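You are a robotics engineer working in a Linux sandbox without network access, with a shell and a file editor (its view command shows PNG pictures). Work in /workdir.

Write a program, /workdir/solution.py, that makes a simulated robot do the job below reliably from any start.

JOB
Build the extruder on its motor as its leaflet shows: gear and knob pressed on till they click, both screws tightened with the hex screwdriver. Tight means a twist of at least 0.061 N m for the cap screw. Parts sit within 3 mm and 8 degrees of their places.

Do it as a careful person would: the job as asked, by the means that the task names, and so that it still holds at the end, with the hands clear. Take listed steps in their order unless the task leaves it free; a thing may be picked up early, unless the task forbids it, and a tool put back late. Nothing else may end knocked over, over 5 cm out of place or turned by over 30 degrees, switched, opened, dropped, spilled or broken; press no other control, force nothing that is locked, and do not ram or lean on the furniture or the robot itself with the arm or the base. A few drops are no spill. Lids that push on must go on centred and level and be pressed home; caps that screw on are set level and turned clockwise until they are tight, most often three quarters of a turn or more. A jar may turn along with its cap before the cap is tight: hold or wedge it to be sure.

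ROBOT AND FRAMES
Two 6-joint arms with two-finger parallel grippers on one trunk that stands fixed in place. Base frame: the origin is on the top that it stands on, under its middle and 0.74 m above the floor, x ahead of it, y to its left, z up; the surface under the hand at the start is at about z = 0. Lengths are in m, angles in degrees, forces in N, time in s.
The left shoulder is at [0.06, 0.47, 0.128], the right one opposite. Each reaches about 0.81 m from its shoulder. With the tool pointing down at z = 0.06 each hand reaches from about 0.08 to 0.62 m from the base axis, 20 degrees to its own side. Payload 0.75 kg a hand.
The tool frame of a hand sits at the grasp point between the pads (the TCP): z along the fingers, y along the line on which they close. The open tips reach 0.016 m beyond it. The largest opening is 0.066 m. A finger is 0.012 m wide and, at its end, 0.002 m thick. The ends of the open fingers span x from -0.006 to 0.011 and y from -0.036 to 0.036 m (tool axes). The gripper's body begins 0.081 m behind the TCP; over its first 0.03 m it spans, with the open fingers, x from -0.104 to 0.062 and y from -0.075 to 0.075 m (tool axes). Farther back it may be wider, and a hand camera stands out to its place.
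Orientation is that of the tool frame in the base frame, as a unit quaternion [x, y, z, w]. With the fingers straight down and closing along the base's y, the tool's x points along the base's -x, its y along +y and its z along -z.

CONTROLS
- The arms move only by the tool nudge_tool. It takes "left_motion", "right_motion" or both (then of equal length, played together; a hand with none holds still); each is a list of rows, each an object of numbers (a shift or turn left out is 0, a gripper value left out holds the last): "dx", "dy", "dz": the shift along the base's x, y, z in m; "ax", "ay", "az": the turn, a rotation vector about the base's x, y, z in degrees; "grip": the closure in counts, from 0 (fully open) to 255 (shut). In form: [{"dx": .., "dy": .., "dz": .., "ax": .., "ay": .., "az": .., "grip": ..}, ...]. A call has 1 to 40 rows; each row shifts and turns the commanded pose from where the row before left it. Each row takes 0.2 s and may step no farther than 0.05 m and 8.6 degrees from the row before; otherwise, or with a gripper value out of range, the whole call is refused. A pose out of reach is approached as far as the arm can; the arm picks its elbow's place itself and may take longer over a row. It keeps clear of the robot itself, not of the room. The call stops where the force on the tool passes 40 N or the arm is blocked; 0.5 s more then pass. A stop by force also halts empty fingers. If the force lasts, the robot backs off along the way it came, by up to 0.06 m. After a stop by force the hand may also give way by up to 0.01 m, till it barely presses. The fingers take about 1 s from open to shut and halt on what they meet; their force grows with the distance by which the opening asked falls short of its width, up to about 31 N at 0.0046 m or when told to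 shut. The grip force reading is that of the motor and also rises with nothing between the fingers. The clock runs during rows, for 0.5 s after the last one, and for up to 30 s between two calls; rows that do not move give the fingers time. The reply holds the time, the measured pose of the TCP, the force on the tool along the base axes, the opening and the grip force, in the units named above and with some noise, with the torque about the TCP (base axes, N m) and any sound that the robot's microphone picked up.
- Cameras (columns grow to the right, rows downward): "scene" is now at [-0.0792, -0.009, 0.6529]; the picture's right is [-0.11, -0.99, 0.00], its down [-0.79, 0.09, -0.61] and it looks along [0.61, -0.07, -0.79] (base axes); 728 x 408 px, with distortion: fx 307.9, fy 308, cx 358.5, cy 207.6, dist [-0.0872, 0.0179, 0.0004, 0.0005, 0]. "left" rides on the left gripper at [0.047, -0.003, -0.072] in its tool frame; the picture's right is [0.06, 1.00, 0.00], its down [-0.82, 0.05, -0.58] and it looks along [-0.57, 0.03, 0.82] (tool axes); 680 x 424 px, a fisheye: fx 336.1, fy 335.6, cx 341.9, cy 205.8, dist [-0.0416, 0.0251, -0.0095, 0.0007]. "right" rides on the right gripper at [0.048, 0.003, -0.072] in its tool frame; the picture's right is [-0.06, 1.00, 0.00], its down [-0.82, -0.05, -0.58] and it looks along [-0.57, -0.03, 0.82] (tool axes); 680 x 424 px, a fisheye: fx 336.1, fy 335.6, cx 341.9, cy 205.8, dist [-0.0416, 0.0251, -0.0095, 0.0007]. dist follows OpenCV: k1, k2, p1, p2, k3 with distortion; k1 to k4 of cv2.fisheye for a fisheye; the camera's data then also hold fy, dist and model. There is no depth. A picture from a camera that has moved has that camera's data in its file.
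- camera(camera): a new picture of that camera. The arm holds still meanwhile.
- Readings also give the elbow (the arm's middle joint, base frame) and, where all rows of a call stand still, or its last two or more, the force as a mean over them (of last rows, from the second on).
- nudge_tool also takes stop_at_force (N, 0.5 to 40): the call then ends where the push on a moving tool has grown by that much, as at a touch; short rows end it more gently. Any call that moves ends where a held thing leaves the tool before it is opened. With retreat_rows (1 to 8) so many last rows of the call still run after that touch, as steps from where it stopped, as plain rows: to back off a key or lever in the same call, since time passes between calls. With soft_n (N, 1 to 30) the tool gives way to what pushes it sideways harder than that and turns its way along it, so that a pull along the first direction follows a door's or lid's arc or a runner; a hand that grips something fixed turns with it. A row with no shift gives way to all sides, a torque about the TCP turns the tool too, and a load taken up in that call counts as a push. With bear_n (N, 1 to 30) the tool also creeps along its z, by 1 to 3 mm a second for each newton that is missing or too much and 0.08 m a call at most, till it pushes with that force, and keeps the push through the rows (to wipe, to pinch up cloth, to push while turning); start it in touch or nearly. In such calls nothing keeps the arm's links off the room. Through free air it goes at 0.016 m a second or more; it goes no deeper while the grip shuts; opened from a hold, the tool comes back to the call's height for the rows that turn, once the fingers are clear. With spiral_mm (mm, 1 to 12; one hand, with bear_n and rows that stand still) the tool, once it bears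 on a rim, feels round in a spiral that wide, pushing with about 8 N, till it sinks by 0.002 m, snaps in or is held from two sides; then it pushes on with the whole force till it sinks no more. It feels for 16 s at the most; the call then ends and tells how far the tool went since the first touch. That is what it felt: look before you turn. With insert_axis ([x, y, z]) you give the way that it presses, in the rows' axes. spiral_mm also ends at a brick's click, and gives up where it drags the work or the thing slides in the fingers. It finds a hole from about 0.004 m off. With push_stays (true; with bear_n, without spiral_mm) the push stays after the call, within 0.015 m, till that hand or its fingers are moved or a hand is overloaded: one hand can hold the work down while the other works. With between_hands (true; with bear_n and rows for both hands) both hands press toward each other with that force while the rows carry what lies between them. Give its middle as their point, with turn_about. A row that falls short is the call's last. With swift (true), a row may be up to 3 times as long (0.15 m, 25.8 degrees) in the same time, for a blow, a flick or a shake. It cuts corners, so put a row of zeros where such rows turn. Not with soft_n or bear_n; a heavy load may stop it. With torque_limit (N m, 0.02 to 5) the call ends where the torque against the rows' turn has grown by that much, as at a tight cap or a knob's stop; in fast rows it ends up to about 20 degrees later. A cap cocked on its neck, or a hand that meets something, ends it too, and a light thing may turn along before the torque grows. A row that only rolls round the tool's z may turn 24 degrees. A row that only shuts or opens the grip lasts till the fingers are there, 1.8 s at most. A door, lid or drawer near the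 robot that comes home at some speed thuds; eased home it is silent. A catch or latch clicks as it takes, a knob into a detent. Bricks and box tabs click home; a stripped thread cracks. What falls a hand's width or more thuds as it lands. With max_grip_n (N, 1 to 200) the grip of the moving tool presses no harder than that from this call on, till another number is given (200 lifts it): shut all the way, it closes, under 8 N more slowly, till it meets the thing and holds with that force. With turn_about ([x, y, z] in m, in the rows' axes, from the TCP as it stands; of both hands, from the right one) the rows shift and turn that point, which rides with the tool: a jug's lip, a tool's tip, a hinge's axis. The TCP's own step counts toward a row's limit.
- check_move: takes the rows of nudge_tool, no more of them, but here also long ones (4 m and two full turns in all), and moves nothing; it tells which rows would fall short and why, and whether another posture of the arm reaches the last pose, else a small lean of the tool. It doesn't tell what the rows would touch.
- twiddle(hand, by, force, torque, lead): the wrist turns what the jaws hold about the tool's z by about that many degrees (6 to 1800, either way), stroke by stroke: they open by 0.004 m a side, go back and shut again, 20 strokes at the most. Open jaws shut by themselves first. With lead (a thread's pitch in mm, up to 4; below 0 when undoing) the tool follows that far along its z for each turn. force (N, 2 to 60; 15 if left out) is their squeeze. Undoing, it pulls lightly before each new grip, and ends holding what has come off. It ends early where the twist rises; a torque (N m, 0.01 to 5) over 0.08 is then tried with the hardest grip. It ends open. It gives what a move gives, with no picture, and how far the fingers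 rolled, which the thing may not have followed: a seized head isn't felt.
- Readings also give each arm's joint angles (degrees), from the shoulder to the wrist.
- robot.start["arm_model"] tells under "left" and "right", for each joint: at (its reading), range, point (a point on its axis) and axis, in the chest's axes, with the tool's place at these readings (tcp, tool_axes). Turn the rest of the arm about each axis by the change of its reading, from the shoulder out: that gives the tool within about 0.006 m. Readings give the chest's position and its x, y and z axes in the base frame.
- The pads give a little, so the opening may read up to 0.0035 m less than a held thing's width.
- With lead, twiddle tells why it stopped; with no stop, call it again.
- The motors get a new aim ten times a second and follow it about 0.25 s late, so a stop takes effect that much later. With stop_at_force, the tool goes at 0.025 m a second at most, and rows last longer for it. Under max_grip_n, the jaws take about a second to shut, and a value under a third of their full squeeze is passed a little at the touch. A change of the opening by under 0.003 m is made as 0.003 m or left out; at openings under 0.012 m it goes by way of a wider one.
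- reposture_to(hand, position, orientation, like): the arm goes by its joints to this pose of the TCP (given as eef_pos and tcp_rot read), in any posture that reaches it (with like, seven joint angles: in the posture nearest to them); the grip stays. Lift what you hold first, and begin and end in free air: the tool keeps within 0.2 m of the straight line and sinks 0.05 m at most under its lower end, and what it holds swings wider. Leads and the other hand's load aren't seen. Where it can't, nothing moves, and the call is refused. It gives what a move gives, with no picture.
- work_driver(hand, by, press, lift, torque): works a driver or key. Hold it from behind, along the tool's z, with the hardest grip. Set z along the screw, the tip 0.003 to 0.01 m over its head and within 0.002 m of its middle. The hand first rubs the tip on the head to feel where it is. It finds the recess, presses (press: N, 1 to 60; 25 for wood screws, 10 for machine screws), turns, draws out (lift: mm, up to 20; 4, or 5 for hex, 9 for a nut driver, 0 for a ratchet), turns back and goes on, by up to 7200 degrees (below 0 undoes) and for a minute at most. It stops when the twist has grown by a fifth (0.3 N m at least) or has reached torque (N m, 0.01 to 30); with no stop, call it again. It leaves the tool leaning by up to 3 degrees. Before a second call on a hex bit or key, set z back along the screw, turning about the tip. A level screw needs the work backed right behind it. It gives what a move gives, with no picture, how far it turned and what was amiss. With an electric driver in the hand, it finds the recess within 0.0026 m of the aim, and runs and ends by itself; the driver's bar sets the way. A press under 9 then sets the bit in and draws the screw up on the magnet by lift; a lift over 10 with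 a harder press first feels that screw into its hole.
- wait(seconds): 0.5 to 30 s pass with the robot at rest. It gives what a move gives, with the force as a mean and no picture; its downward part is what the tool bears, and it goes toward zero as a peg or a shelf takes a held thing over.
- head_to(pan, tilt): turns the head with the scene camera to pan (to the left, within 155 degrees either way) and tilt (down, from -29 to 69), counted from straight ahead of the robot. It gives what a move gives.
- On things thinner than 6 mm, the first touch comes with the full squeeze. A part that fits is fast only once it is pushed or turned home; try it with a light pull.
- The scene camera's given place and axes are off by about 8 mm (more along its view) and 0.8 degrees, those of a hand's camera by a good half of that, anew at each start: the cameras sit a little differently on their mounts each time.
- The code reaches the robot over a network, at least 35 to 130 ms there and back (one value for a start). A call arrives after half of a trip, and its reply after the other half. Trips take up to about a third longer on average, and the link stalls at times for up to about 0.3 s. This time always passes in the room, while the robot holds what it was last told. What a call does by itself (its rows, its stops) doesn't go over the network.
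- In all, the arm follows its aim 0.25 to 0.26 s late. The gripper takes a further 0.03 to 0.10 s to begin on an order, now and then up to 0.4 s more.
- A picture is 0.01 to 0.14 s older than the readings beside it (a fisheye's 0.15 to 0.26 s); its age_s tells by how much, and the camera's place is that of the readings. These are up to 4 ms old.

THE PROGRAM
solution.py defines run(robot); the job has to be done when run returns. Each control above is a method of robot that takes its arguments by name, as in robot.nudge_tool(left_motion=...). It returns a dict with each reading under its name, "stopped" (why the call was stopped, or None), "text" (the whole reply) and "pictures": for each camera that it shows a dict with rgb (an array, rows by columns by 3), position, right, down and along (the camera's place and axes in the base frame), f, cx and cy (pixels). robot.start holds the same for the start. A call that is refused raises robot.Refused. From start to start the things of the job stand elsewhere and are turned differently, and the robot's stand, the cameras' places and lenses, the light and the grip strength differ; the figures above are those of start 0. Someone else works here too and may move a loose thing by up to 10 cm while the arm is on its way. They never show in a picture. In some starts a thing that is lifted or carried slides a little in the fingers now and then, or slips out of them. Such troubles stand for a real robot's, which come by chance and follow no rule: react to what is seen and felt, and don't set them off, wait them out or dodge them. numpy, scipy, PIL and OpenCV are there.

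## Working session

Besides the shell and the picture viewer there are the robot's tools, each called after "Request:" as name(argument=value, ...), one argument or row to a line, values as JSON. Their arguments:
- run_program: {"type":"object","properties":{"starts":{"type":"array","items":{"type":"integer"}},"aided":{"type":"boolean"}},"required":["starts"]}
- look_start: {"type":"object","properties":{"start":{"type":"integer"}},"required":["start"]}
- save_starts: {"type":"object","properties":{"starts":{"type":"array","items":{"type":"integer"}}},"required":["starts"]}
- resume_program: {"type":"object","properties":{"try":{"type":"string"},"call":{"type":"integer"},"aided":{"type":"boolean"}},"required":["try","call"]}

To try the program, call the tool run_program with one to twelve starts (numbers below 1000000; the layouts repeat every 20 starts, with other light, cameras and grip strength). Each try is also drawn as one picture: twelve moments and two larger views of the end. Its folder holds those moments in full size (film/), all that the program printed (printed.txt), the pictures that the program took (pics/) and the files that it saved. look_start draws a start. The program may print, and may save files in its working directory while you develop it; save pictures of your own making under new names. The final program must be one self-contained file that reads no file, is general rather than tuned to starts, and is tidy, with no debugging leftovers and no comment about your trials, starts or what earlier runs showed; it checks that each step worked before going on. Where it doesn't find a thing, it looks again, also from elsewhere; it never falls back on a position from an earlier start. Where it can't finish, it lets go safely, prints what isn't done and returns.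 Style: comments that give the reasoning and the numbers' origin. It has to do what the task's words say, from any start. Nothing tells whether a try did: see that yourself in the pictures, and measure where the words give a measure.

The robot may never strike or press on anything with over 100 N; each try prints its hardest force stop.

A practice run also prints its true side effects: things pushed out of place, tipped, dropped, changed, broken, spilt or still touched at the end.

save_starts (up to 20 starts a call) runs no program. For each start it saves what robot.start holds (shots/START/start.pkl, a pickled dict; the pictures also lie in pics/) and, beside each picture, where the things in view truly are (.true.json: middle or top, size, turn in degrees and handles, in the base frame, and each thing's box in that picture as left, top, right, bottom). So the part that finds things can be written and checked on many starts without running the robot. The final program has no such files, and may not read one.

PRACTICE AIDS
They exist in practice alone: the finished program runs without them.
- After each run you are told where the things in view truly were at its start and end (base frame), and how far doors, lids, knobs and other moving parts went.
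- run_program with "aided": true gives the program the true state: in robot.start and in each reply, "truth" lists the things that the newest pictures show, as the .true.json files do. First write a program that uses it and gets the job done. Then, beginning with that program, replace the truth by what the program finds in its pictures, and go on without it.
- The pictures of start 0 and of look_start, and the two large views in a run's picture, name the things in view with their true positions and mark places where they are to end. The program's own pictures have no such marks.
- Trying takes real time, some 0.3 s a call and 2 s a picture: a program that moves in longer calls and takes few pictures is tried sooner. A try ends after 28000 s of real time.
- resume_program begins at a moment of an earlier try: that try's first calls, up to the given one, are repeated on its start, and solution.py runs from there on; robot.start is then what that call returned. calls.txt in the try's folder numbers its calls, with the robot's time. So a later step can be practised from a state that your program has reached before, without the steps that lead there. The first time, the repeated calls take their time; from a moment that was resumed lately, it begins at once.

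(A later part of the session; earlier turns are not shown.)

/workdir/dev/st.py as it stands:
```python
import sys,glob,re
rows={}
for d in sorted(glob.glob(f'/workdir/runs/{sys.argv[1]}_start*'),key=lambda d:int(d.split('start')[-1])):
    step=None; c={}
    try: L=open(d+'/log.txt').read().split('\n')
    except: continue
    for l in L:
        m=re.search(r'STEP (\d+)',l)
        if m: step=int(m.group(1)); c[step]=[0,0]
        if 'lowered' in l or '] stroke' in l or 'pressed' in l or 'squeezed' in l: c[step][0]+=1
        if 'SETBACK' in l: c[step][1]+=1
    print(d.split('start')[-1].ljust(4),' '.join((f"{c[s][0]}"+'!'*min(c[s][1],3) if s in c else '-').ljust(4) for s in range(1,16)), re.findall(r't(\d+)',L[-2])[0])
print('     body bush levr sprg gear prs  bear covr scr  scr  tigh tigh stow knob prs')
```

Request:
run_program(
  starts=[22,27,29,46,48,52,53,55,56,58,59,45],
)

```text
start 22: the program ran to its end; ended at 3224 s after 1656 calls; force stops 0; side effects: none; picture: runs/036_start22/film.png
truly, at the start (base frame, m): extruder body middle [0.206, 0.043, 0.011], turned 143.0 degrees; pivot bush middle [0.407, 0.047, 0.008], turned 16.0 degrees; tension lever middle [0.184, -0.112, 0.007], turned -13.0 degrees; idler bearing middle [0.398, -0.13, 0.004], turned -71.0 degrees; extruder cover middle [0.358, 0.253, 0.007], turned 175.0 degrees; pressure spring middle [0.45, -0.005, 0.005], turned 74.0 degrees; cap screw middle [0.395, -0.2, 0.022], turned 90.0 degrees; cap screw middle [0.395, -0.234, 0.022], turned 90.0 degrees; drive gear middle [0.343, 0.081, 0.007], turned 169.0 degrees; feed knob middle [0.42, -0.058, 0.007], turned 17.0 degrees; hex screwdriver middle [0.393, -0.281, 0.076], turned -90.0 degrees; spring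 rest middle [0.295, -0.27, 0.003], turned -90.0 degrees; spent cartridge middle [0.342, 0.336, 0.028], turned -78.0 degrees; extruder leaflet middle [0.609, 0.034, 0.133], turned -86.0 degrees; new cartridge middle [0.311, 0.433, 0.028], turned -155.0 degrees; fan hood middle [0.44, 0.43, 0.02], turned -96.0 degrees
truly, at the end (base frame, m): extruder body middle [0.339, -0.03, 0.071], turned -88.0 degrees; tension lever middle [0.353, -0.025, 0.073], turned -90.0 degrees; idler bearing middle [0.398, -0.13, 0.004], turned -71.0 degrees; extruder cover middle [0.358, 0.253, 0.007], turned 175.0 degrees; pressure spring middle [0.344, -0.01, 0.071], turned -88.0 degrees; cap screw middle [0.395, -0.234, 0.022], turned 90.0 degrees; drive gear middle [0.163, 0.039, 0.007], turned -56.0 degrees; feed knob middle [0.42, -0.058, 0.007], turned 17.0 degrees; hex screwdriver middle [0.393, -0.281, 0.076], turned -90.0 degrees; spent cartridge middle [0.342, 0.336, 0.028], turned -78.0 degrees; new cartridge middle [0.311, 0.433, 0.028], turned -155.0 degrees; spring rest middle [0.295, -0.27, 0.003], turned -90.0 degrees; fan hood middle [0.44, 0.43, 0.02], turned -96.0 degrees; filter tub middle [0.33, 0.59, 0.033], turned -90.0 degrees
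slips: ['bush', 'screw', 'gear']
Trying again to put in the bush: the bush slipped out of the fingers
Trying again to put in the gear: the gear slipped out of the fingers
Trying again to put in the gear: no hold serves for the gear
Trying again to put in the gear: no hold serves for the gear
Trying again to put in the gear: no hold serves for the gear
Trying again to put in the gear: no hold serves for the gear
Trying again to put in the gear: no hold serves for the gear
Trying again to put in the gear: no hold serves for the gear
Giving up at step 5: time.
sim 3224 s, 1656 calls, 291 pictures, cpu 175 s

start 27: the program ran to its end; ended at 1914 s after 1218 calls; force stops 0; side effects: none; picture: runs/036_start27/film.png
truly, at the start (base frame, m): extruder body middle [0.338, 0.132, 0.011], turned 120.0 degrees; pivot bush middle [0.188, -0.122, 0.008], turned -179.0 degrees; tension lever middle [0.219, 0.036, 0.007], turned -18.0 degrees; idler bearing middle [0.231, -0.338, 0.004], turned -80.0 degrees; extruder cover middle [0.27, -0.17, 0.007], turned -101.0 degrees; pressure spring middle [0.48, -0.107, 0.005], turned 105.0 degrees; cap screw middle [0.395, -0.25, 0.022], turned 90.0 degrees; cap screw middle [0.395, -0.284, 0.022], turned 90.0 degrees; drive gear middle [0.463, -0.142, 0.007], turned -4.0 degrees; feed knob middle [0.342, -0.374, 0.007], turned 103.0 degrees; hex screwdriver middle [0.393, -0.331, 0.076], turned -90.0 degrees; spring rest middle [0.295, -0.32, 0.003], turned -90.0 degrees; spent cartridge middle [0.342, 0.285, 0.028], turned -78.0 degrees; extruder leaflet middle [0.621, -0.063, 0.133], turned -91.0 degrees; new cartridge middle [0.311, 0.383, 0.028], turned -155.0 degrees; fan hood middle [0.44,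 0.38, 0.02], turned -96.0 degrees
truly, at the end (base frame, m): extruder body middle [0.34, -0.08, 0.071], turned -90.0 degrees; tension lever middle [0.352, -0.076, 0.073], turned -88.0 degrees; idler bearing middle [0.34, -0.102, 0.075], turned 0.0 degrees; extruder cover middle [0.341, -0.08, 0.089], turned -90.0 degrees; cap screw middle [0.317, -0.103, 0.073], turned 89.0 degrees; cap screw middle [0.317, -0.057, 0.073], turned -156.0 degrees; feed knob middle [0.34, -0.08, 0.095], turned -149.0 degrees; hex screwdriver middle [0.394, -0.33, 0.076], turned -90.0 degrees; new cartridge middle [0.311, 0.383, 0.028], turned -155.0 degrees; spent cartridge middle [0.342, 0.285, 0.028], turned -78.0 degrees; spring rest middle [0.295, -0.32, 0.003], turned -90.0 degrees; fan hood middle [0.44, 0.38, 0.02], turned -96.0 degrees; filter tub middle [0.33, 0.54, 0.033], turned -90.0 degrees
slips: ['spring', 'cover', 'lever']
Trying again to put in the lever: the lever slipped out of the fingers
Trying again to put in the spring: the spring slipped out of the fingers
Trying again to put in the cover: the cover slipped out of the fingers
Trying again to put in the cover: the cover is not where it was
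Trying again to put in the cover: the cover is not where it was
Built.
sim 1914 s, 1218 calls, 185 pictures, cpu 151 s

start 29: the program ran to its end; ended at 849 s after 243 calls; force stops 0; side effects: none; picture: runs/036_start29/film.png
truly, at the start (base frame, m): extruder body middle [0.342, 0.231, 0.011], turned 127.0 degrees; pivot bush middle [0.423, 0.093, 0.008], turned 20.0 degrees; tension lever middle [0.213, 0.133, 0.007], turned -31.0 degrees; idler bearing middle [0.447, 0.011, 0.004], turned 24.0 degrees; extruder cover middle [0.348, 0.332, 0.007], turned -29.0 degrees; pressure spring middle [0.335, -0.089, 0.005], turned 57.0 degrees; cap screw middle [0.395, -0.1, 0.022], turned 90.0 degrees; cap screw middle [0.395, -0.134, 0.022], turned 90.0 degrees; drive gear middle [0.401, -0.252, 0.007], turned 77.0 degrees; feed knob middle [0.216, 0.009, 0.007], turned -139.0 degrees; hex screwdriver middle [0.393, -0.181, 0.076], turned -90.0 degrees; spring rest middle [0.295, -0.17, 0.003], turned -90.0 degrees; spent cartridge middle [0.342, 0.435, 0.028], turned -78.0 degrees; extruder leaflet middle [0.619, 0.19, 0.133], turned -92.0 degrees; new cartridge middle [0.311, 0.533, 0.028], turned -155.0 degrees
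truly, at the end (base frame, m): extruder body middle [0.225, 0.269, 0.005], turned 137.0 degrees; pivot bush middle [0.423, 0.093, 0.008], turned 20.0 degrees; tension lever middle [0.213, 0.133, 0.007], turned -31.0 degrees; idler bearing middle [0.447, 0.011, 0.004], turned 24.0 degrees; extruder cover middle [0.348, 0.332, 0.007], turned -29.0 degrees; pressure spring middle [0.335, -0.089, 0.005], turned 57.0 degrees; cap screw middle [0.395, -0.1, 0.022], turned 90.0 degrees; cap screw middle [0.395, -0.134, 0.022], turned 90.0 degrees; drive gear middle [0.401, -0.252, 0.007], turned 77.0 degrees; feed knob middle [0.216, 0.009, 0.007], turned -139.0 degrees; hex screwdriver middle [0.393, -0.181, 0.076], turned -90.0 degrees; spent cartridge middle [0.342, 0.435, 0.028], turned -78.0 degrees; spring rest middle [0.295, -0.17, 0.003], turned -90.0 degrees; new cartridge middle [0.311, 0.533, 0.028], turned -155.0 degrees; fan hood middle [0.44, 0.53, 0.02], turned -96.0 degrees
slips: ['screw', 'lever', 'body']
Trying again to put in the body: the body is not where it was
Trying again to put in the body: the body is not where it was
Trying again to put in the body: the body slipped out of the fingers
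Trying again to put in the body: the body slipped out of the fingers
Trying again to put in the body: the fingers cannot get at the body
Trying again to put in the body: the fingers cannot get at the body
Trying again to put in the body: the fingers cannot get at the body
Trying again to put in the body: the fingers cannot get at the body
Trying again to put in the body: the fingers cannot get at the body
Trying again to put in the body: the fingers cannot get at the body
Trying again to put in the body: the fingers cannot get at the body
Trying again to put in the body: the fingers cannot get at the body
Giving up at step 1: could not put in the body.
sim 849 s, 243 calls, 54 pictures, cpu 635 s

start 46: the program ran to its end; ended at 1863 s after 1119 calls; force stops 0; side effects: none; picture: runs/036_start46/film.png
truly, at the start (base frame, m): extruder body middle [0.271, 0.151, 0.011], turned -93.0 degrees; pivot bush middle [0.21, -0.183, 0.008], turned -41.0 degrees; tension lever middle [0.137, 0.203, 0.007], turned 122.0 degrees; idler bearing middle [0.363, -0.08, 0.004], turned -64.0 degrees; extruder cover middle [0.468, 0.233, 0.007], turned 152.0 degrees; pressure spring middle [0.379, 0.034, 0.005], turned -168.0 degrees; cap screw middle [0.345, -0.15, 0.022], turned 90.0 degrees; cap screw middle [0.345, -0.184, 0.022], turned 90.0 degrees; drive gear middle [0.238, 0.009, 0.007], turned 7.0 degrees; feed knob middle [0.181, -0.059, 0.007], turned -99.0 degrees; spent cartridge middle [0.292, 0.385, 0.028], turned -78.0 degrees; hex screwdriver middle [0.343, -0.231, 0.076], turned -90.0 degrees; fan hood middle [0.39, 0.48, 0.02], turned -96.0 degrees; new cartridge middle [0.261, 0.483, 0.028], turned -155.0 degrees; extruder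 leaflet middle [0.538, -0.104, 0.133], turned -92.0 degrees; spring rest middle [0.245, -0.22, 0.003], turned -90.0 degrees
truly, at the end (base frame, m): extruder body middle [0.29, 0.02, 0.071], turned -90.0 degrees; tension lever middle [0.305, 0.025, 0.073], turned -92.0 degrees; idler bearing middle [0.291, 0.0, 0.075], turned -18.0 degrees; extruder cover middle [0.291, 0.02, 0.089], turned -91.0 degrees; cap screw middle [0.267, -0.004, 0.073], turned 44.0 degrees; cap screw middle [0.267, 0.044, 0.073], turned -164.0 degrees; feed knob middle [0.29, 0.02, 0.095], turned 14.0 degrees; hex screwdriver middle [0.343, -0.23, 0.076], turned -90.0 degrees; spent cartridge middle [0.292, 0.385, 0.028], turned -78.0 degrees; new cartridge middle [0.261, 0.483, 0.028], turned -155.0 degrees; spring rest middle [0.245, -0.22, 0.003], turned -90.0 degrees; fan hood middle [0.39, 0.48, 0.02], turned -96.0 degrees; filter tub middle [0.28, 0.64, 0.033], turned -90.0 degrees
slips: ['body', 'bush', 'knob']
Trying again to put in the body: the body slipped out of the fingers
Trying again to put in the bush: the bush slipped out of the fingers
Trying again to put in the knob: the knob slipped out of the fingers
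Built.
sim 1863 s, 1119 calls, 172 pictures, cpu 209 s

start 48: the program ran to its end; ended at 1987 s after 1222 calls; force stops 0; side effects: none; picture: runs/036_start48/film.png
truly, at the start (base frame, m): extruder body middle [0.218, 0.022, 0.011], turned -35.0 degrees; pivot bush middle [0.404, 0.287, 0.008], turned -161.0 degrees; tension lever middle [0.322, 0.117, 0.007], turned 80.0 degrees; idler bearing middle [0.379, 0.143, 0.004], turned 75.0 degrees; extruder cover middle [0.42, -0.107, 0.007], turned -138.0 degrees; pressure spring middle [0.444, 0.005, 0.005], turned 142.0 degrees; cap screw middle [0.395, -0.2, 0.022], turned 90.0 degrees; cap screw middle [0.395, -0.234, 0.022], turned 90.0 degrees; drive gear middle [0.32, -0.368, 0.007], turned 82.0 degrees; feed knob middle [0.386, 0.051, 0.007], turned -10.0 degrees; hex screwdriver middle [0.393, -0.281, 0.076], turned -90.0 degrees; spring rest middle [0.295, -0.27, 0.003], turned -90.0 degrees; extruder leaflet middle [0.582, -0.02, 0.133], turned -91.0 degrees; spent cartridge middle [0.342, 0.336, 0.028], turned -78.0 degrees
truly, at the end (base frame, m): extruder body middle [0.34, -0.03, 0.071], turned -89.0 degrees; tension lever middle [0.352, -0.025, 0.073], turned -88.0 degrees; idler bearing middle [0.34, -0.051, 0.075], turned -73.0 degrees; extruder cover middle [0.34, -0.031, 0.089], turned -89.0 degrees; cap screw middle [0.317, -0.053, 0.073], turned 59.0 degrees; cap screw middle [0.317, -0.006, 0.073], turned 156.0 degrees; feed knob middle [0.34, -0.03, 0.095], turned 48.0 degrees; hex screwdriver middle [0.398, -0.278, 0.076], turned -92.0 degrees; spent cartridge middle [0.342, 0.336, 0.028], turned -78.0 degrees; new cartridge middle [0.311, 0.433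, 0.028], turned -155.0 degrees; spring rest middle [0.295, -0.27, 0.003], turned -90.0 degrees; fan hood middle [0.44, 0.43, 0.02], turned -96.0 degrees; filter tub middle [0.33, 0.59, 0.033], turned -90.0 degrees
slips: ['lever', 'knob', 'spring']
Trying again to put in the lever: the lever slipped out of the fingers
Trying again to put in the spring: the spring slipped out of the fingers
Trying again to put in the knob: the knob slipped out of the fingers
Built.
sim 1987 s, 1222 calls, 198 pictures, cpu 197 s

start 52: the program ran to its end; ended at 1274 s after 748 calls; force stops 0; side effects: none; picture: runs/036_start52/film.png
truly, at the start (base frame, m): extruder body middle [0.241, 0.144, 0.011], turned -111.0 degrees; pivot bush middle [0.379, 0.007, 0.008], turned -7.0 degrees; tension lever middle [0.02, 0.113, 0.007], turned 16.0 degrees; idler bearing middle [0.163, -0.025, 0.004], turned -37.0 degrees; extruder cover middle [0.395, 0.15, 0.007], turned -141.0 degrees; pressure spring middle [0.387, 0.068, 0.005], turned -162.0 degrees; cap screw middle [0.345, -0.15, 0.022], turned 90.0 degrees; cap screw middle [0.345, -0.184, 0.022], turned 90.0 degrees; drive gear middle [0.201, -0.081, 0.007], turned 178.0 degrees; feed knob middle [0.349, -0.078, 0.007], turned -81.0 degrees; hex screwdriver middle [0.343, -0.231, 0.076], turned -90.0 degrees; extruder leaflet middle [0.57, 0.033, 0.133], turned -89.0 degrees; spring rest middle [0.245, -0.22, 0.003], turned -90.0 degrees; spent cartridge middle [0.292, 0.386, 0.028], turned -78.0 degrees; new cartridge middle [0.261, 0.483, 0.028], turned -155.0 degrees
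truly, at the end (base frame, m): extruder body middle [0.289, 0.02, 0.071], turned -90.0 degrees; tension lever middle [0.302, 0.024, 0.073], turned -87.0 degrees; idler bearing middle [0.291, -0.002, 0.076], turned 68.0 degrees; extruder cover middle [0.289, 0.019, 0.089], turned -89.0 degrees; cap screw middle [0.267, -0.003, 0.077], turned 159.0 degrees; cap screw middle [0.266, 0.044, 0.077], turned 166.0 degrees; feed knob middle [0.349, -0.078, 0.007], turned -81.0 degrees; spent cartridge middle [0.292, 0.386, 0.028], turned -78.0 degrees; new cartridge middle [0.261, 0.483, 0.028], turned -155.0 degrees; spring rest middle [0.245, -0.22, 0.003], turned -90.0 degrees; hex screwdriver middle [0.299, -0.139, 0.018], turned 75.0 degrees; fan hood middle [0.39, 0.48, 0.02], turned -96.0 degrees; filter tub middle [0.28, 0.64, 0.033], turned -90.0 degrees
slips: ['driver', 'gear', 'spring']
Trying again to put in the spring: the spring slipped out of the fingers
Trying again to put in the gear: the gear slipped out of the fingers
Trying again to tighten a screw: the driver slipped out of the fingers
Trying again to tighten a screw: the fingers cannot get at the driver
Trying again to tighten a screw: the fingers cannot get at the driver
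Trying again to tighten a screw: the fingers cannot get at the driver
Trying again to tighten a screw: the fingers cannot get at the driver
Trying again to tighten a screw: the fingers cannot get at the driver
Trying again to tighten a screw: the fingers cannot get at the driver
Trying again to tighten a screw: the fingers cannot get at the driver
Trying again to tighten a screw: the fingers cannot get at the driver
Trying again to tighten a screw: the fingers cannot get at the driver
Trying again to tighten a screw: the fingers cannot get at the driver
Trying again to tighten a screw: the fingers cannot get at the driver
Giving up at step 11: could not tighten a screw.
sim 1274 s, 748 calls, 135 pictures, cpu 215 s

start 53: the program ran to its end; ended at 1544 s after 1022 calls; force stops 0; side effects: none; picture: runs/036_start53/film.png
truly, at the start (base frame, m): extruder body middle [0.415, 0.221, 0.011], turned -111.0 degrees; pivot bush middle [0.39, 0.021, 0.008], turned -99.0 degrees; tension lever middle [0.31, 0.159, 0.007], turned 73.0 degrees; idler bearing middle [0.217, 0.122, 0.004], turned 2.0 degrees; extruder cover middle [0.224, -0.055, 0.007], turned 63.0 degrees; pressure spring middle [0.401, -0.137, 0.005], turned 77.0 degrees; cap screw middle [0.395, -0.2, 0.022], turned 90.0 degrees; cap screw middle [0.395, -0.234, 0.022], turned 90.0 degrees; drive gear middle [0.423, -0.033, 0.007], turned -5.0 degrees; feed knob middle [0.212, -0.292, 0.007], turned 123.0 degrees; hex screwdriver middle [0.393, -0.281, 0.076], turned -90.0 degrees; spring rest middle [0.295, -0.27, 0.003], turned -90.0 degrees; spent cartridge middle [0.342, 0.335, 0.028], turned -78.0 degrees; extruder leaflet middle [0.607, -0.077, 0.133], turned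 -94.0 degrees; new cartridge middle [0.311, 0.433, 0.028], turned -155.0 degrees; fan hood middle [0.44, 0.43, 0.02], turned -96.0 degrees
truly, at the end (base frame, m): extruder body middle [0.34, -0.03, 0.071], turned -90.0 degrees; pivot bush middle [0.363, -0.054, 0.074], turned -22.0 degrees; tension lever middle [0.353, -0.026, 0.073], turned -89.0 degrees; idler bearing middle [0.34, -0.052, 0.075], turned -49.0 degrees; extruder cover middle [0.341, -0.031, 0.089], turned -90.0 degrees; pressure spring middle [0.345, -0.01, 0.072], turned -90.0 degrees; cap screw middle [0.317, -0.053, 0.073], turned 91.0 degrees; cap screw middle [0.317, -0.007, 0.073], turned -78.0 degrees; drive gear middle [0.34, -0.03, 0.074], turned -22.0 degrees; feed knob middle [0.34, -0.03, 0.095], turned 108.0 degrees; hex screwdriver middle [0.394, -0.28, 0.076], turned -90.0 degrees; spent cartridge middle [0.342, 0.335, 0.028], turned -78.0 degrees; new cartridge middle [0.311, 0.433, 0.028], turned -155.0 degrees; spring rest middle [0.295, -0.27, 0.003], turned -90.0 degrees; fan hood middle [0.44, 0.43, 0.02], turned -96.0 degrees; filter tub middle [0.33, 0.59, 0.033], turned -90.0 degrees
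slips: ['bearing', 'cover', 'screw']
Trying again to put in the bearing: the bearing slipped out of the fingers
Trying again to put in the cover: the cover slipped out of the fingers
Trying again to put in the screw: the screw slipped out of the fingers
Built.
sim 1543 s, 1022 calls, 160 pictures, cpu 120 s

start 55: the program ran to its end; ended at 1610 s after 1069 calls; force stops 0; side effects: none; picture: runs/036_start55/film.png
truly, at the start (base frame, m): extruder body middle [0.128, -0.052, 0.011], turned -140.0 degrees; pivot bush middle [0.492, 0.222, 0.008], turned 43.0 degrees; tension lever middle [0.202, 0.125, 0.007], turned -106.0 degrees; idler bearing middle [0.269, -0.164, 0.004], turned 173.0 degrees; extruder cover middle [0.407, 0.141, 0.007], turned -52.0 degrees; pressure spring middle [0.394, -0.159, 0.005], turned 170.0 degrees; cap screw middle [0.395, -0.2, 0.022], turned 90.0 degrees; cap screw middle [0.395, -0.234, 0.022], turned 90.0 degrees; drive gear middle [0.225, -0.206, 0.007], turned -91.0 degrees; feed knob middle [0.438, -0.037, 0.007], turned 35.0 degrees; hex screwdriver middle [0.393, -0.281, 0.076], turned -90.0 degrees; spring rest middle [0.295, -0.27, 0.003], turned -90.0 degrees; spent cartridge middle [0.342, 0.335, 0.028], turned -78.0 degrees; extruder leaflet middle [0.597, -0.032, 0.133], turned -90.0 degrees; new cartridge middle [0.311, 0.433, 0.028], turned -155.0 degrees; fan hood middle [0.44, 0.43, 0.02], turned -96.0 degrees
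truly, at the end (base frame, m): extruder body middle [0.34, -0.03, 0.071], turned -90.0 degrees; tension lever middle [0.352, -0.025, 0.073], turned -88.0 degrees; idler bearing middle [0.34, -0.051, 0.075], turned -57.0 degrees; extruder cover middle [0.34, -0.031, 0.089], turned -90.0 degrees; cap screw middle [0.317, -0.053, 0.073], turned -12.0 degrees; cap screw middle [0.317, -0.006, 0.073], turned 156.0 degrees; feed knob middle [0.34, -0.03, 0.095], turned -111.0 degrees; hex screwdriver middle [0.398, -0.278, 0.075], turned -90.0 degrees; spent cartridge middle [0.342, 0.335, 0.028], turned -78.0 degrees; new cartridge middle [0.311, 0.433, 0.028], turned -155.0 degrees; spring rest middle [0.295, -0.27, 0.003], turned -90.0 degrees; fan hood middle [0.44, 0.43, 0.02], turned -96.0 degrees; filter tub middle [0.33, 0.59, 0.033], turned -90.0 degrees
slips: ['screw', 'knob', 'bush']
Trying again to put in the bush: the bush slipped out of the fingers
Trying again to put in the screw: the screw slipped out of the fingers
Trying again to put in the knob: the knob slipped out of the fingers
Built.
sim 1610 s, 1069 calls, 173 pictures, cpu 131 s

start 56: the program ran to its end; ended at 1304 s after 675 calls; force stops 0; side effects: none; picture: runs/036_start56/film.png
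truly, at the start (base frame, m): extruder body middle [0.193, 0.199, 0.011], turned 64.0 degrees; pivot bush middle [0.102, 0.271, 0.008], turned 129.0 degrees; tension lever middle [0.324, 0.145, 0.007], turned -144.0 degrees; idler bearing middle [0.429, -0.168, 0.004], turned -120.0 degrees; extruder cover middle [0.311, 0.283, 0.007], turned 143.0 degrees; pressure spring middle [0.307, -0.092, 0.005], turned 48.0 degrees; cap screw middle [0.345, -0.15, 0.022], turned 90.0 degrees; cap screw middle [0.345, -0.184, 0.022], turned 90.0 degrees; drive gear middle [0.433, -0.05, 0.007], turned -95.0 degrees; feed knob middle [0.101, 0.052, 0.007], turned -160.0 degrees; hex screwdriver middle [0.343, -0.231, 0.076], turned -90.0 degrees; extruder leaflet middle [0.572, 0.01, 0.133], turned -89.0 degrees; spring rest middle [0.245, -0.22, 0.003], turned -90.0 degrees; spent cartridge middle [0.292, 0.386, 0.028], turned -78.0 degrees; new cartridge middle [0.261, 0.483, 0.028], turned -155.0 degrees; fan hood middle [0.39, 0.48, 0.02], turned -96.0 degrees
truly, at the end (base frame, m): extruder body middle [0.29, 0.02, 0.071], turned -91.0 degrees; tension lever middle [0.305, 0.025, 0.073], turned -92.0 degrees; idler bearing middle [0.291, 0.0, 0.076], turned 43.0 degrees; extruder cover middle [0.29, 0.02, 0.089], turned -90.0 degrees; cap screw middle [0.267, -0.003, 0.077], turned 58.0 degrees; cap screw middle [0.266, 0.044, 0.077], turned -92.0 degrees; feed knob middle [0.101, 0.052, 0.007], turned -160.0 degrees; spent cartridge middle [0.292, 0.386, 0.028], turned -78.0 degrees; new cartridge middle [0.261, 0.483, 0.028], turned -155.0 degrees; spring rest middle [0.245, -0.22, 0.003], turned -90.0 degrees; fan hood middle [0.39, 0.48, 0.02], turned -96.0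 degrees; hex screwdriver middle [0.309, -0.067, 0.012], turned 51.0 degrees; filter tub middle [0.28, 0.64, 0.033], turned -90.0 degrees
slips: ['cover', 'driver', 'gear']
Trying again to put in the gear: the gear slipped out of the fingers
Trying again to put in the cover: the cover slipped out of the fingers
Trying again to tighten a screw: the driver slipped out of the fingers
Trying again to tighten a screw: the fingers cannot get at the driver
Trying again to tighten a screw: the fingers cannot get at the driver
Trying again to tighten a screw: the fingers cannot get at the driver
Trying again to tighten a screw: the fingers cannot get at the driver
Trying again to tighten a screw: the fingers cannot get at the driver
Trying again to tighten a screw: the fingers cannot get at the driver
Trying again to tighten a screw: the fingers cannot get at the driver
Trying again to tighten a screw: the fingers cannot get at the driver
Trying again to tighten a screw: the fingers cannot get at the driver
Trying again to tighten a screw: the fingers cannot get at the driver
Trying again to tighten a screw: the fingers cannot get at the driver
Giving up at step 11: could not tighten a screw.
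sim 1304 s, 675 calls, 134 pictures, cpu 419 s

start 58: the program ran to its end; ended at 2995 s after 1791 calls; force stops 0; side effects: none; picture: runs/036_start58/film.png
truly, at the start (base frame, m): extruder body middle [0.369, 0.111, 0.011], turned -95.0 degrees; pivot bush middle [0.309, 0.108, 0.008], turned -16.0 degrees; tension lever middle [0.197, 0.15, 0.007], turned 2.0 degrees; idler bearing middle [0.228, -0.05, 0.004], turned 166.0 degrees; extruder cover middle [0.398, 0.229, 0.007], turned -175.0 degrees; pressure spring middle [0.219, -0.221, 0.005], turned -10.0 degrees; cap screw middle [0.395, -0.2, 0.022], turned 90.0 degrees; cap screw middle [0.395, -0.234, 0.022], turned 90.0 degrees; drive gear middle [0.078, -0.203, 0.007], turned -59.0 degrees; feed knob middle [0.432, 0.006, 0.007], turned -138.0 degrees; hex screwdriver middle [0.393, -0.281, 0.076], turned -90.0 degrees; spring rest middle [0.295, -0.27, 0.003], turned -90.0 degrees; spent cartridge middle [0.342, 0.336, 0.028], turned -78.0 degrees; extruder leaflet middle [0.598, 0.023, 0.133], turned -90.0 degrees; new cartridge middle [0.311, 0.433, 0.028], turned -155.0 degrees; fan hood middle [0.44, 0.43, 0.02], turned -96.0 degrees
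truly, at the end (base frame, m): extruder body middle [0.34, -0.03, 0.071], turned -90.0 degrees; tension lever middle [0.352, -0.026, 0.073], turned -89.0 degrees; idler bearing middle [0.34, -0.052, 0.075], turned -103.0 degrees; extruder cover middle [0.34, -0.031, 0.089], turned -90.0 degrees; cap screw middle [0.317, -0.053, 0.073], turned 54.0 degrees; cap screw middle [0.317, -0.006, 0.073], turned -153.0 degrees; feed knob middle [0.34, -0.03, 0.095], turned -63.0 degrees; hex screwdriver middle [0.395, -0.28, 0.076], turned -90.0 degrees; spent cartridge middle [0.342, 0.336, 0.028], turned -78.0 degrees; new cartridge middle [0.312, 0.433, 0.028], turned -155.0 degrees; spring rest middle [0.295, -0.27, 0.003], turned -90.0 degrees; fan hood middle [0.44, 0.43, 0.02], turned -96.0 degrees; filter tub middle [0.33, 0.59, 0.033], turned -90.0 degrees
slips: ['body', 'screw', 'bearing']
Trying again to put in the body: the body slipped out of the fingers
Trying again to put in the lever: the lever is not where it was
Trying again to put in the bearing: the bearing is not where it was
Trying again to put in the bearing: the bearing is not where it was
Trying again to put in the bearing: the bearing is not where it was
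Trying again to put in the bearing: the bearing is not where it was
Trying again to put in the bearing: the bearing is not where it was
Trying again to put in the bearing: the bearing is not where it was
Trying again to put in the bearing: the bearing is not where it was
Trying again to put in the bearing: the bearing is not where it was
Trying again to put in the bearing: the bearing is not where it was
Trying again to put in the bearing: the bearing slipped out of the fingers
Trying again to put in the screw: the screw slipped out of the fingers
Built.
sim 2995 s, 1791 calls, 330 pictures, cpu 229 s

start 59: the program ran to its end; ended at 515 s after 322 calls; force stops 0; side effects: none; picture: runs/036_start59/film.png
truly, at the start (base frame, m): extruder body middle [0.11, 0.085, 0.011], turned -31.0 degrees; pivot bush middle [0.271, 0.179, 0.008], turned -16.0 degrees; tension lever middle [0.137, -0.205, 0.007], turned -26.0 degrees; idler bearing middle [0.412, -0.179, 0.004], turned -5.0 degrees; extruder cover middle [0.269, 0.03, 0.007], turned 95.0 degrees; pressure spring middle [0.174, -0.104, 0.005], turned -57.0 degrees; cap screw middle [0.345, -0.3, 0.022], turned 90.0 degrees; cap screw middle [0.345, -0.334, 0.022], turned 90.0 degrees; drive gear middle [0.417, -0.054, 0.007], turned -140.0 degrees; feed knob middle [0.249, -0.493, 0.007], turned -25.0 degrees; hex screwdriver middle [0.343, -0.381, 0.076], turned -90.0 degrees; spring rest middle [0.245, -0.37, 0.003], turned -90.0 degrees; spent cartridge middle [0.292, 0.236, 0.028], turned -78.0 degrees; extruder leaflet middle [0.563, -0.163, 0.133], turned -89.0 degrees; new cartridge middle [0.261, 0.333, 0.028], turned -155.0 degrees; fan hood middle [0.39, 0.33, 0.02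], turned -96.0 degrees
truly, at the end (base frame, m): extruder body middle [0.29, -0.13, 0.071], turned -90.0 degrees; pivot bush middle [0.271, 0.179, 0.008], turned -16.0 degrees; tension lever middle [0.137, -0.205, 0.007], turned -26.0 degrees; idler bearing middle [0.412, -0.179, 0.004], turned -5.0 degrees; extruder cover middle [0.269, 0.03, 0.007], turned 95.0 degrees; pressure spring middle [0.174, -0.104, 0.005], turned -57.0 degrees; cap screw middle [0.345, -0.3, 0.022], turned 90.0 degrees; cap screw middle [0.345, -0.334, 0.022], turned 90.0 degrees; drive gear middle [0.417, -0.054, 0.007], turned -140.0 degrees; feed knob middle [0.249, -0.493, 0.007], turned -25.0 degrees; hex screwdriver middle [0.343, -0.381, 0.076], turned -90.0 degrees; new cartridge middle [0.261, 0.333, 0.028], turned -155.0 degrees; spring rest middle [0.245, -0.37, 0.003], turned -90.0 degrees; spent cartridge middle [0.292, 0.236, 0.028], turned -78.0 degrees; filter tub middle [0.28, 0.49, 0.033], turned -90.0 degrees; fan hood middle [0.39, 0.33, 0.02], turned -96.0 degrees
slips: ['cover', 'body', 'lever']
Trying again to put in the body: the body slipped out of the fingers
Giving up at step 2: the bush is nowhere to be seen.
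sim 515 s, 322 calls, 70 pictures, cpu 130 s

start 45: the program ran to its end; ended at 1853 s after 1250 calls; force stops 0; side effects: none; picture: runs/036_start45/film.png
truly, at the start (base frame, m): extruder body middle [0.414, -0.122, 0.011], turned -161.0 degrees; pivot bush middle [0.336, 0.194, 0.008], turned 156.0 degrees; tension lever middle [0.207, 0.241, 0.007], turned 134.0 degrees; idler bearing middle [0.378, 0.144, 0.004], turned 22.0 degrees; extruder cover middle [0.35, 0.065, 0.007], turned -163.0 degrees; pressure spring middle [0.246, -0.211, 0.005], turned 21.0 degrees; cap screw middle [0.395, -0.2, 0.022], turned 90.0 degrees; cap screw middle [0.395, -0.234, 0.022], turned 90.0 degrees; drive gear middle [0.526, -0.276, 0.007], turned -105.0 degrees; feed knob middle [0.144, -0.059, 0.007], turned -67.0 degrees; hex screwdriver middle [0.393, -0.281, 0.076], turned -90.0 degrees; spring rest middle [0.295, -0.27, 0.003], turned -90.0 degrees; extruder leaflet middle [0.569, 0.098, 0.133], turned -90.0 degrees; spent cartridge middle [0.342, 0.336, 0.028], turned -78.0 degrees; new cartridge middle [0.311, 0.433, 0.028], turned -155.0 degrees; fan hood middle [0.44, 0.43, 0.02], turned -96.0 degrees
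truly, at the end (base frame, m): extruder body middle [0.341, -0.03, 0.071], turned -90.0 degrees; tension lever middle [0.353, -0.026, 0.073], turned -88.0 degrees; idler bearing middle [0.341, -0.052, 0.075], turned 54.0 degrees; extruder cover middle [0.341, -0.03, 0.089], turned -90.0 degrees; pressure spring middle [0.345, -0.008, 0.072], turned 90.0 degrees; cap screw middle [0.317, -0.053, 0.073], turned 37.0 degrees; cap screw middle [0.317, -0.006, 0.073], turned -105.0 degrees; feed knob middle [0.34, -0.03, 0.095], turned -128.0 degrees; hex screwdriver middle [0.394, -0.279, 0.076], turned -90.0 degrees; spent cartridge middle [0.342, 0.336, 0.028], turned -78.0 degrees; new cartridge middle [0.311, 0.433, 0.028], turned -155.0 degrees; spring rest middle [0.295, -0.27, 0.003], turned -90.0 degrees; fan hood middle [0.44, 0.43, 0.02], turned -96.0 degrees; filter tub middle [0.33, 0.59, 0.033], turned -90.0 degrees
slips: ['gear', 'bearing', 'screw']
Trying again to put in the spring: the spring is not where it was
Trying again to put in the gear: the gear slipped out of the fingers
Trying again to put in the bearing: the bearing slipped out of the fingers
Trying again to put in the cover: the cover slipped out of the fingers
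Trying again to put in the screw: the screw slipped out of the fingers
Trying again to put in the screw: the screw slipped out of the fingers
Built.
sim 1853 s, 1250 calls, 196 pictures, cpu 137 s
```

```bash
cd /workdir && ls && wc -l src/* && python3 dev/st.py 036 | head -80
```

```text
dev
pics
runs
shots
solution.py
src
start0
    93 src/10_math.py
    74 src/15_arm.py
   149 src/20_shape.py
   239 src/30_view.py
    88 src/40_parts.py
   109 src/45_world.py
   206 src/50_servo.py
    74 src/55_chart.py
   257 src/60_cell.py
   262 src/65_kit.py
   320 src/70_handle.py
   375 src/80_build.py
  2246 total
22   1    1!   1    3    0!!! -    -    -    -    -    -    -    -    -    -    3214
27   1    1    1!   1!   1    1    1    1!!! 8    1    7    7    1    3    1    1911
29   0!!! -    -    -    -    -    -    -    -    -    -    -    -    -    -    815
45   1    1    1    8!   1!   1    1!   2!   4!!  1    7    8    1    1    1    1846
46   1!   1!   1    1    1    1    1    1    2    1    7    8    1    1!   1    1857
48   1    1    1!   2!   3    1    2    1    2    1    7    7    1    2!   1    1980
52   1    1    1    1!   1!   1    1    1    2    1    0!!! -    -    -    -    1263
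53   1    1    1    1    1    1    1!   2!   5!   1    7    8    1    1    1    1537
55   1    1!   1    1    1    1    1    1    3!   1    9    7    1    1!   1    1603
56   1    1    1    1    1!   1    1    1!   2    1    0!!! -    -    -    -    1270
58   1!   1    1!   2    1    1    1!!! 1    3!   1    6    11   1    2    1    2988
59   1!   0    -    -    -    -    -    -    -    -    -    -    -    -    -    512
     body bush levr sprg gear prs  bear covr scr  scr  tigh tigh stow knob prs
```

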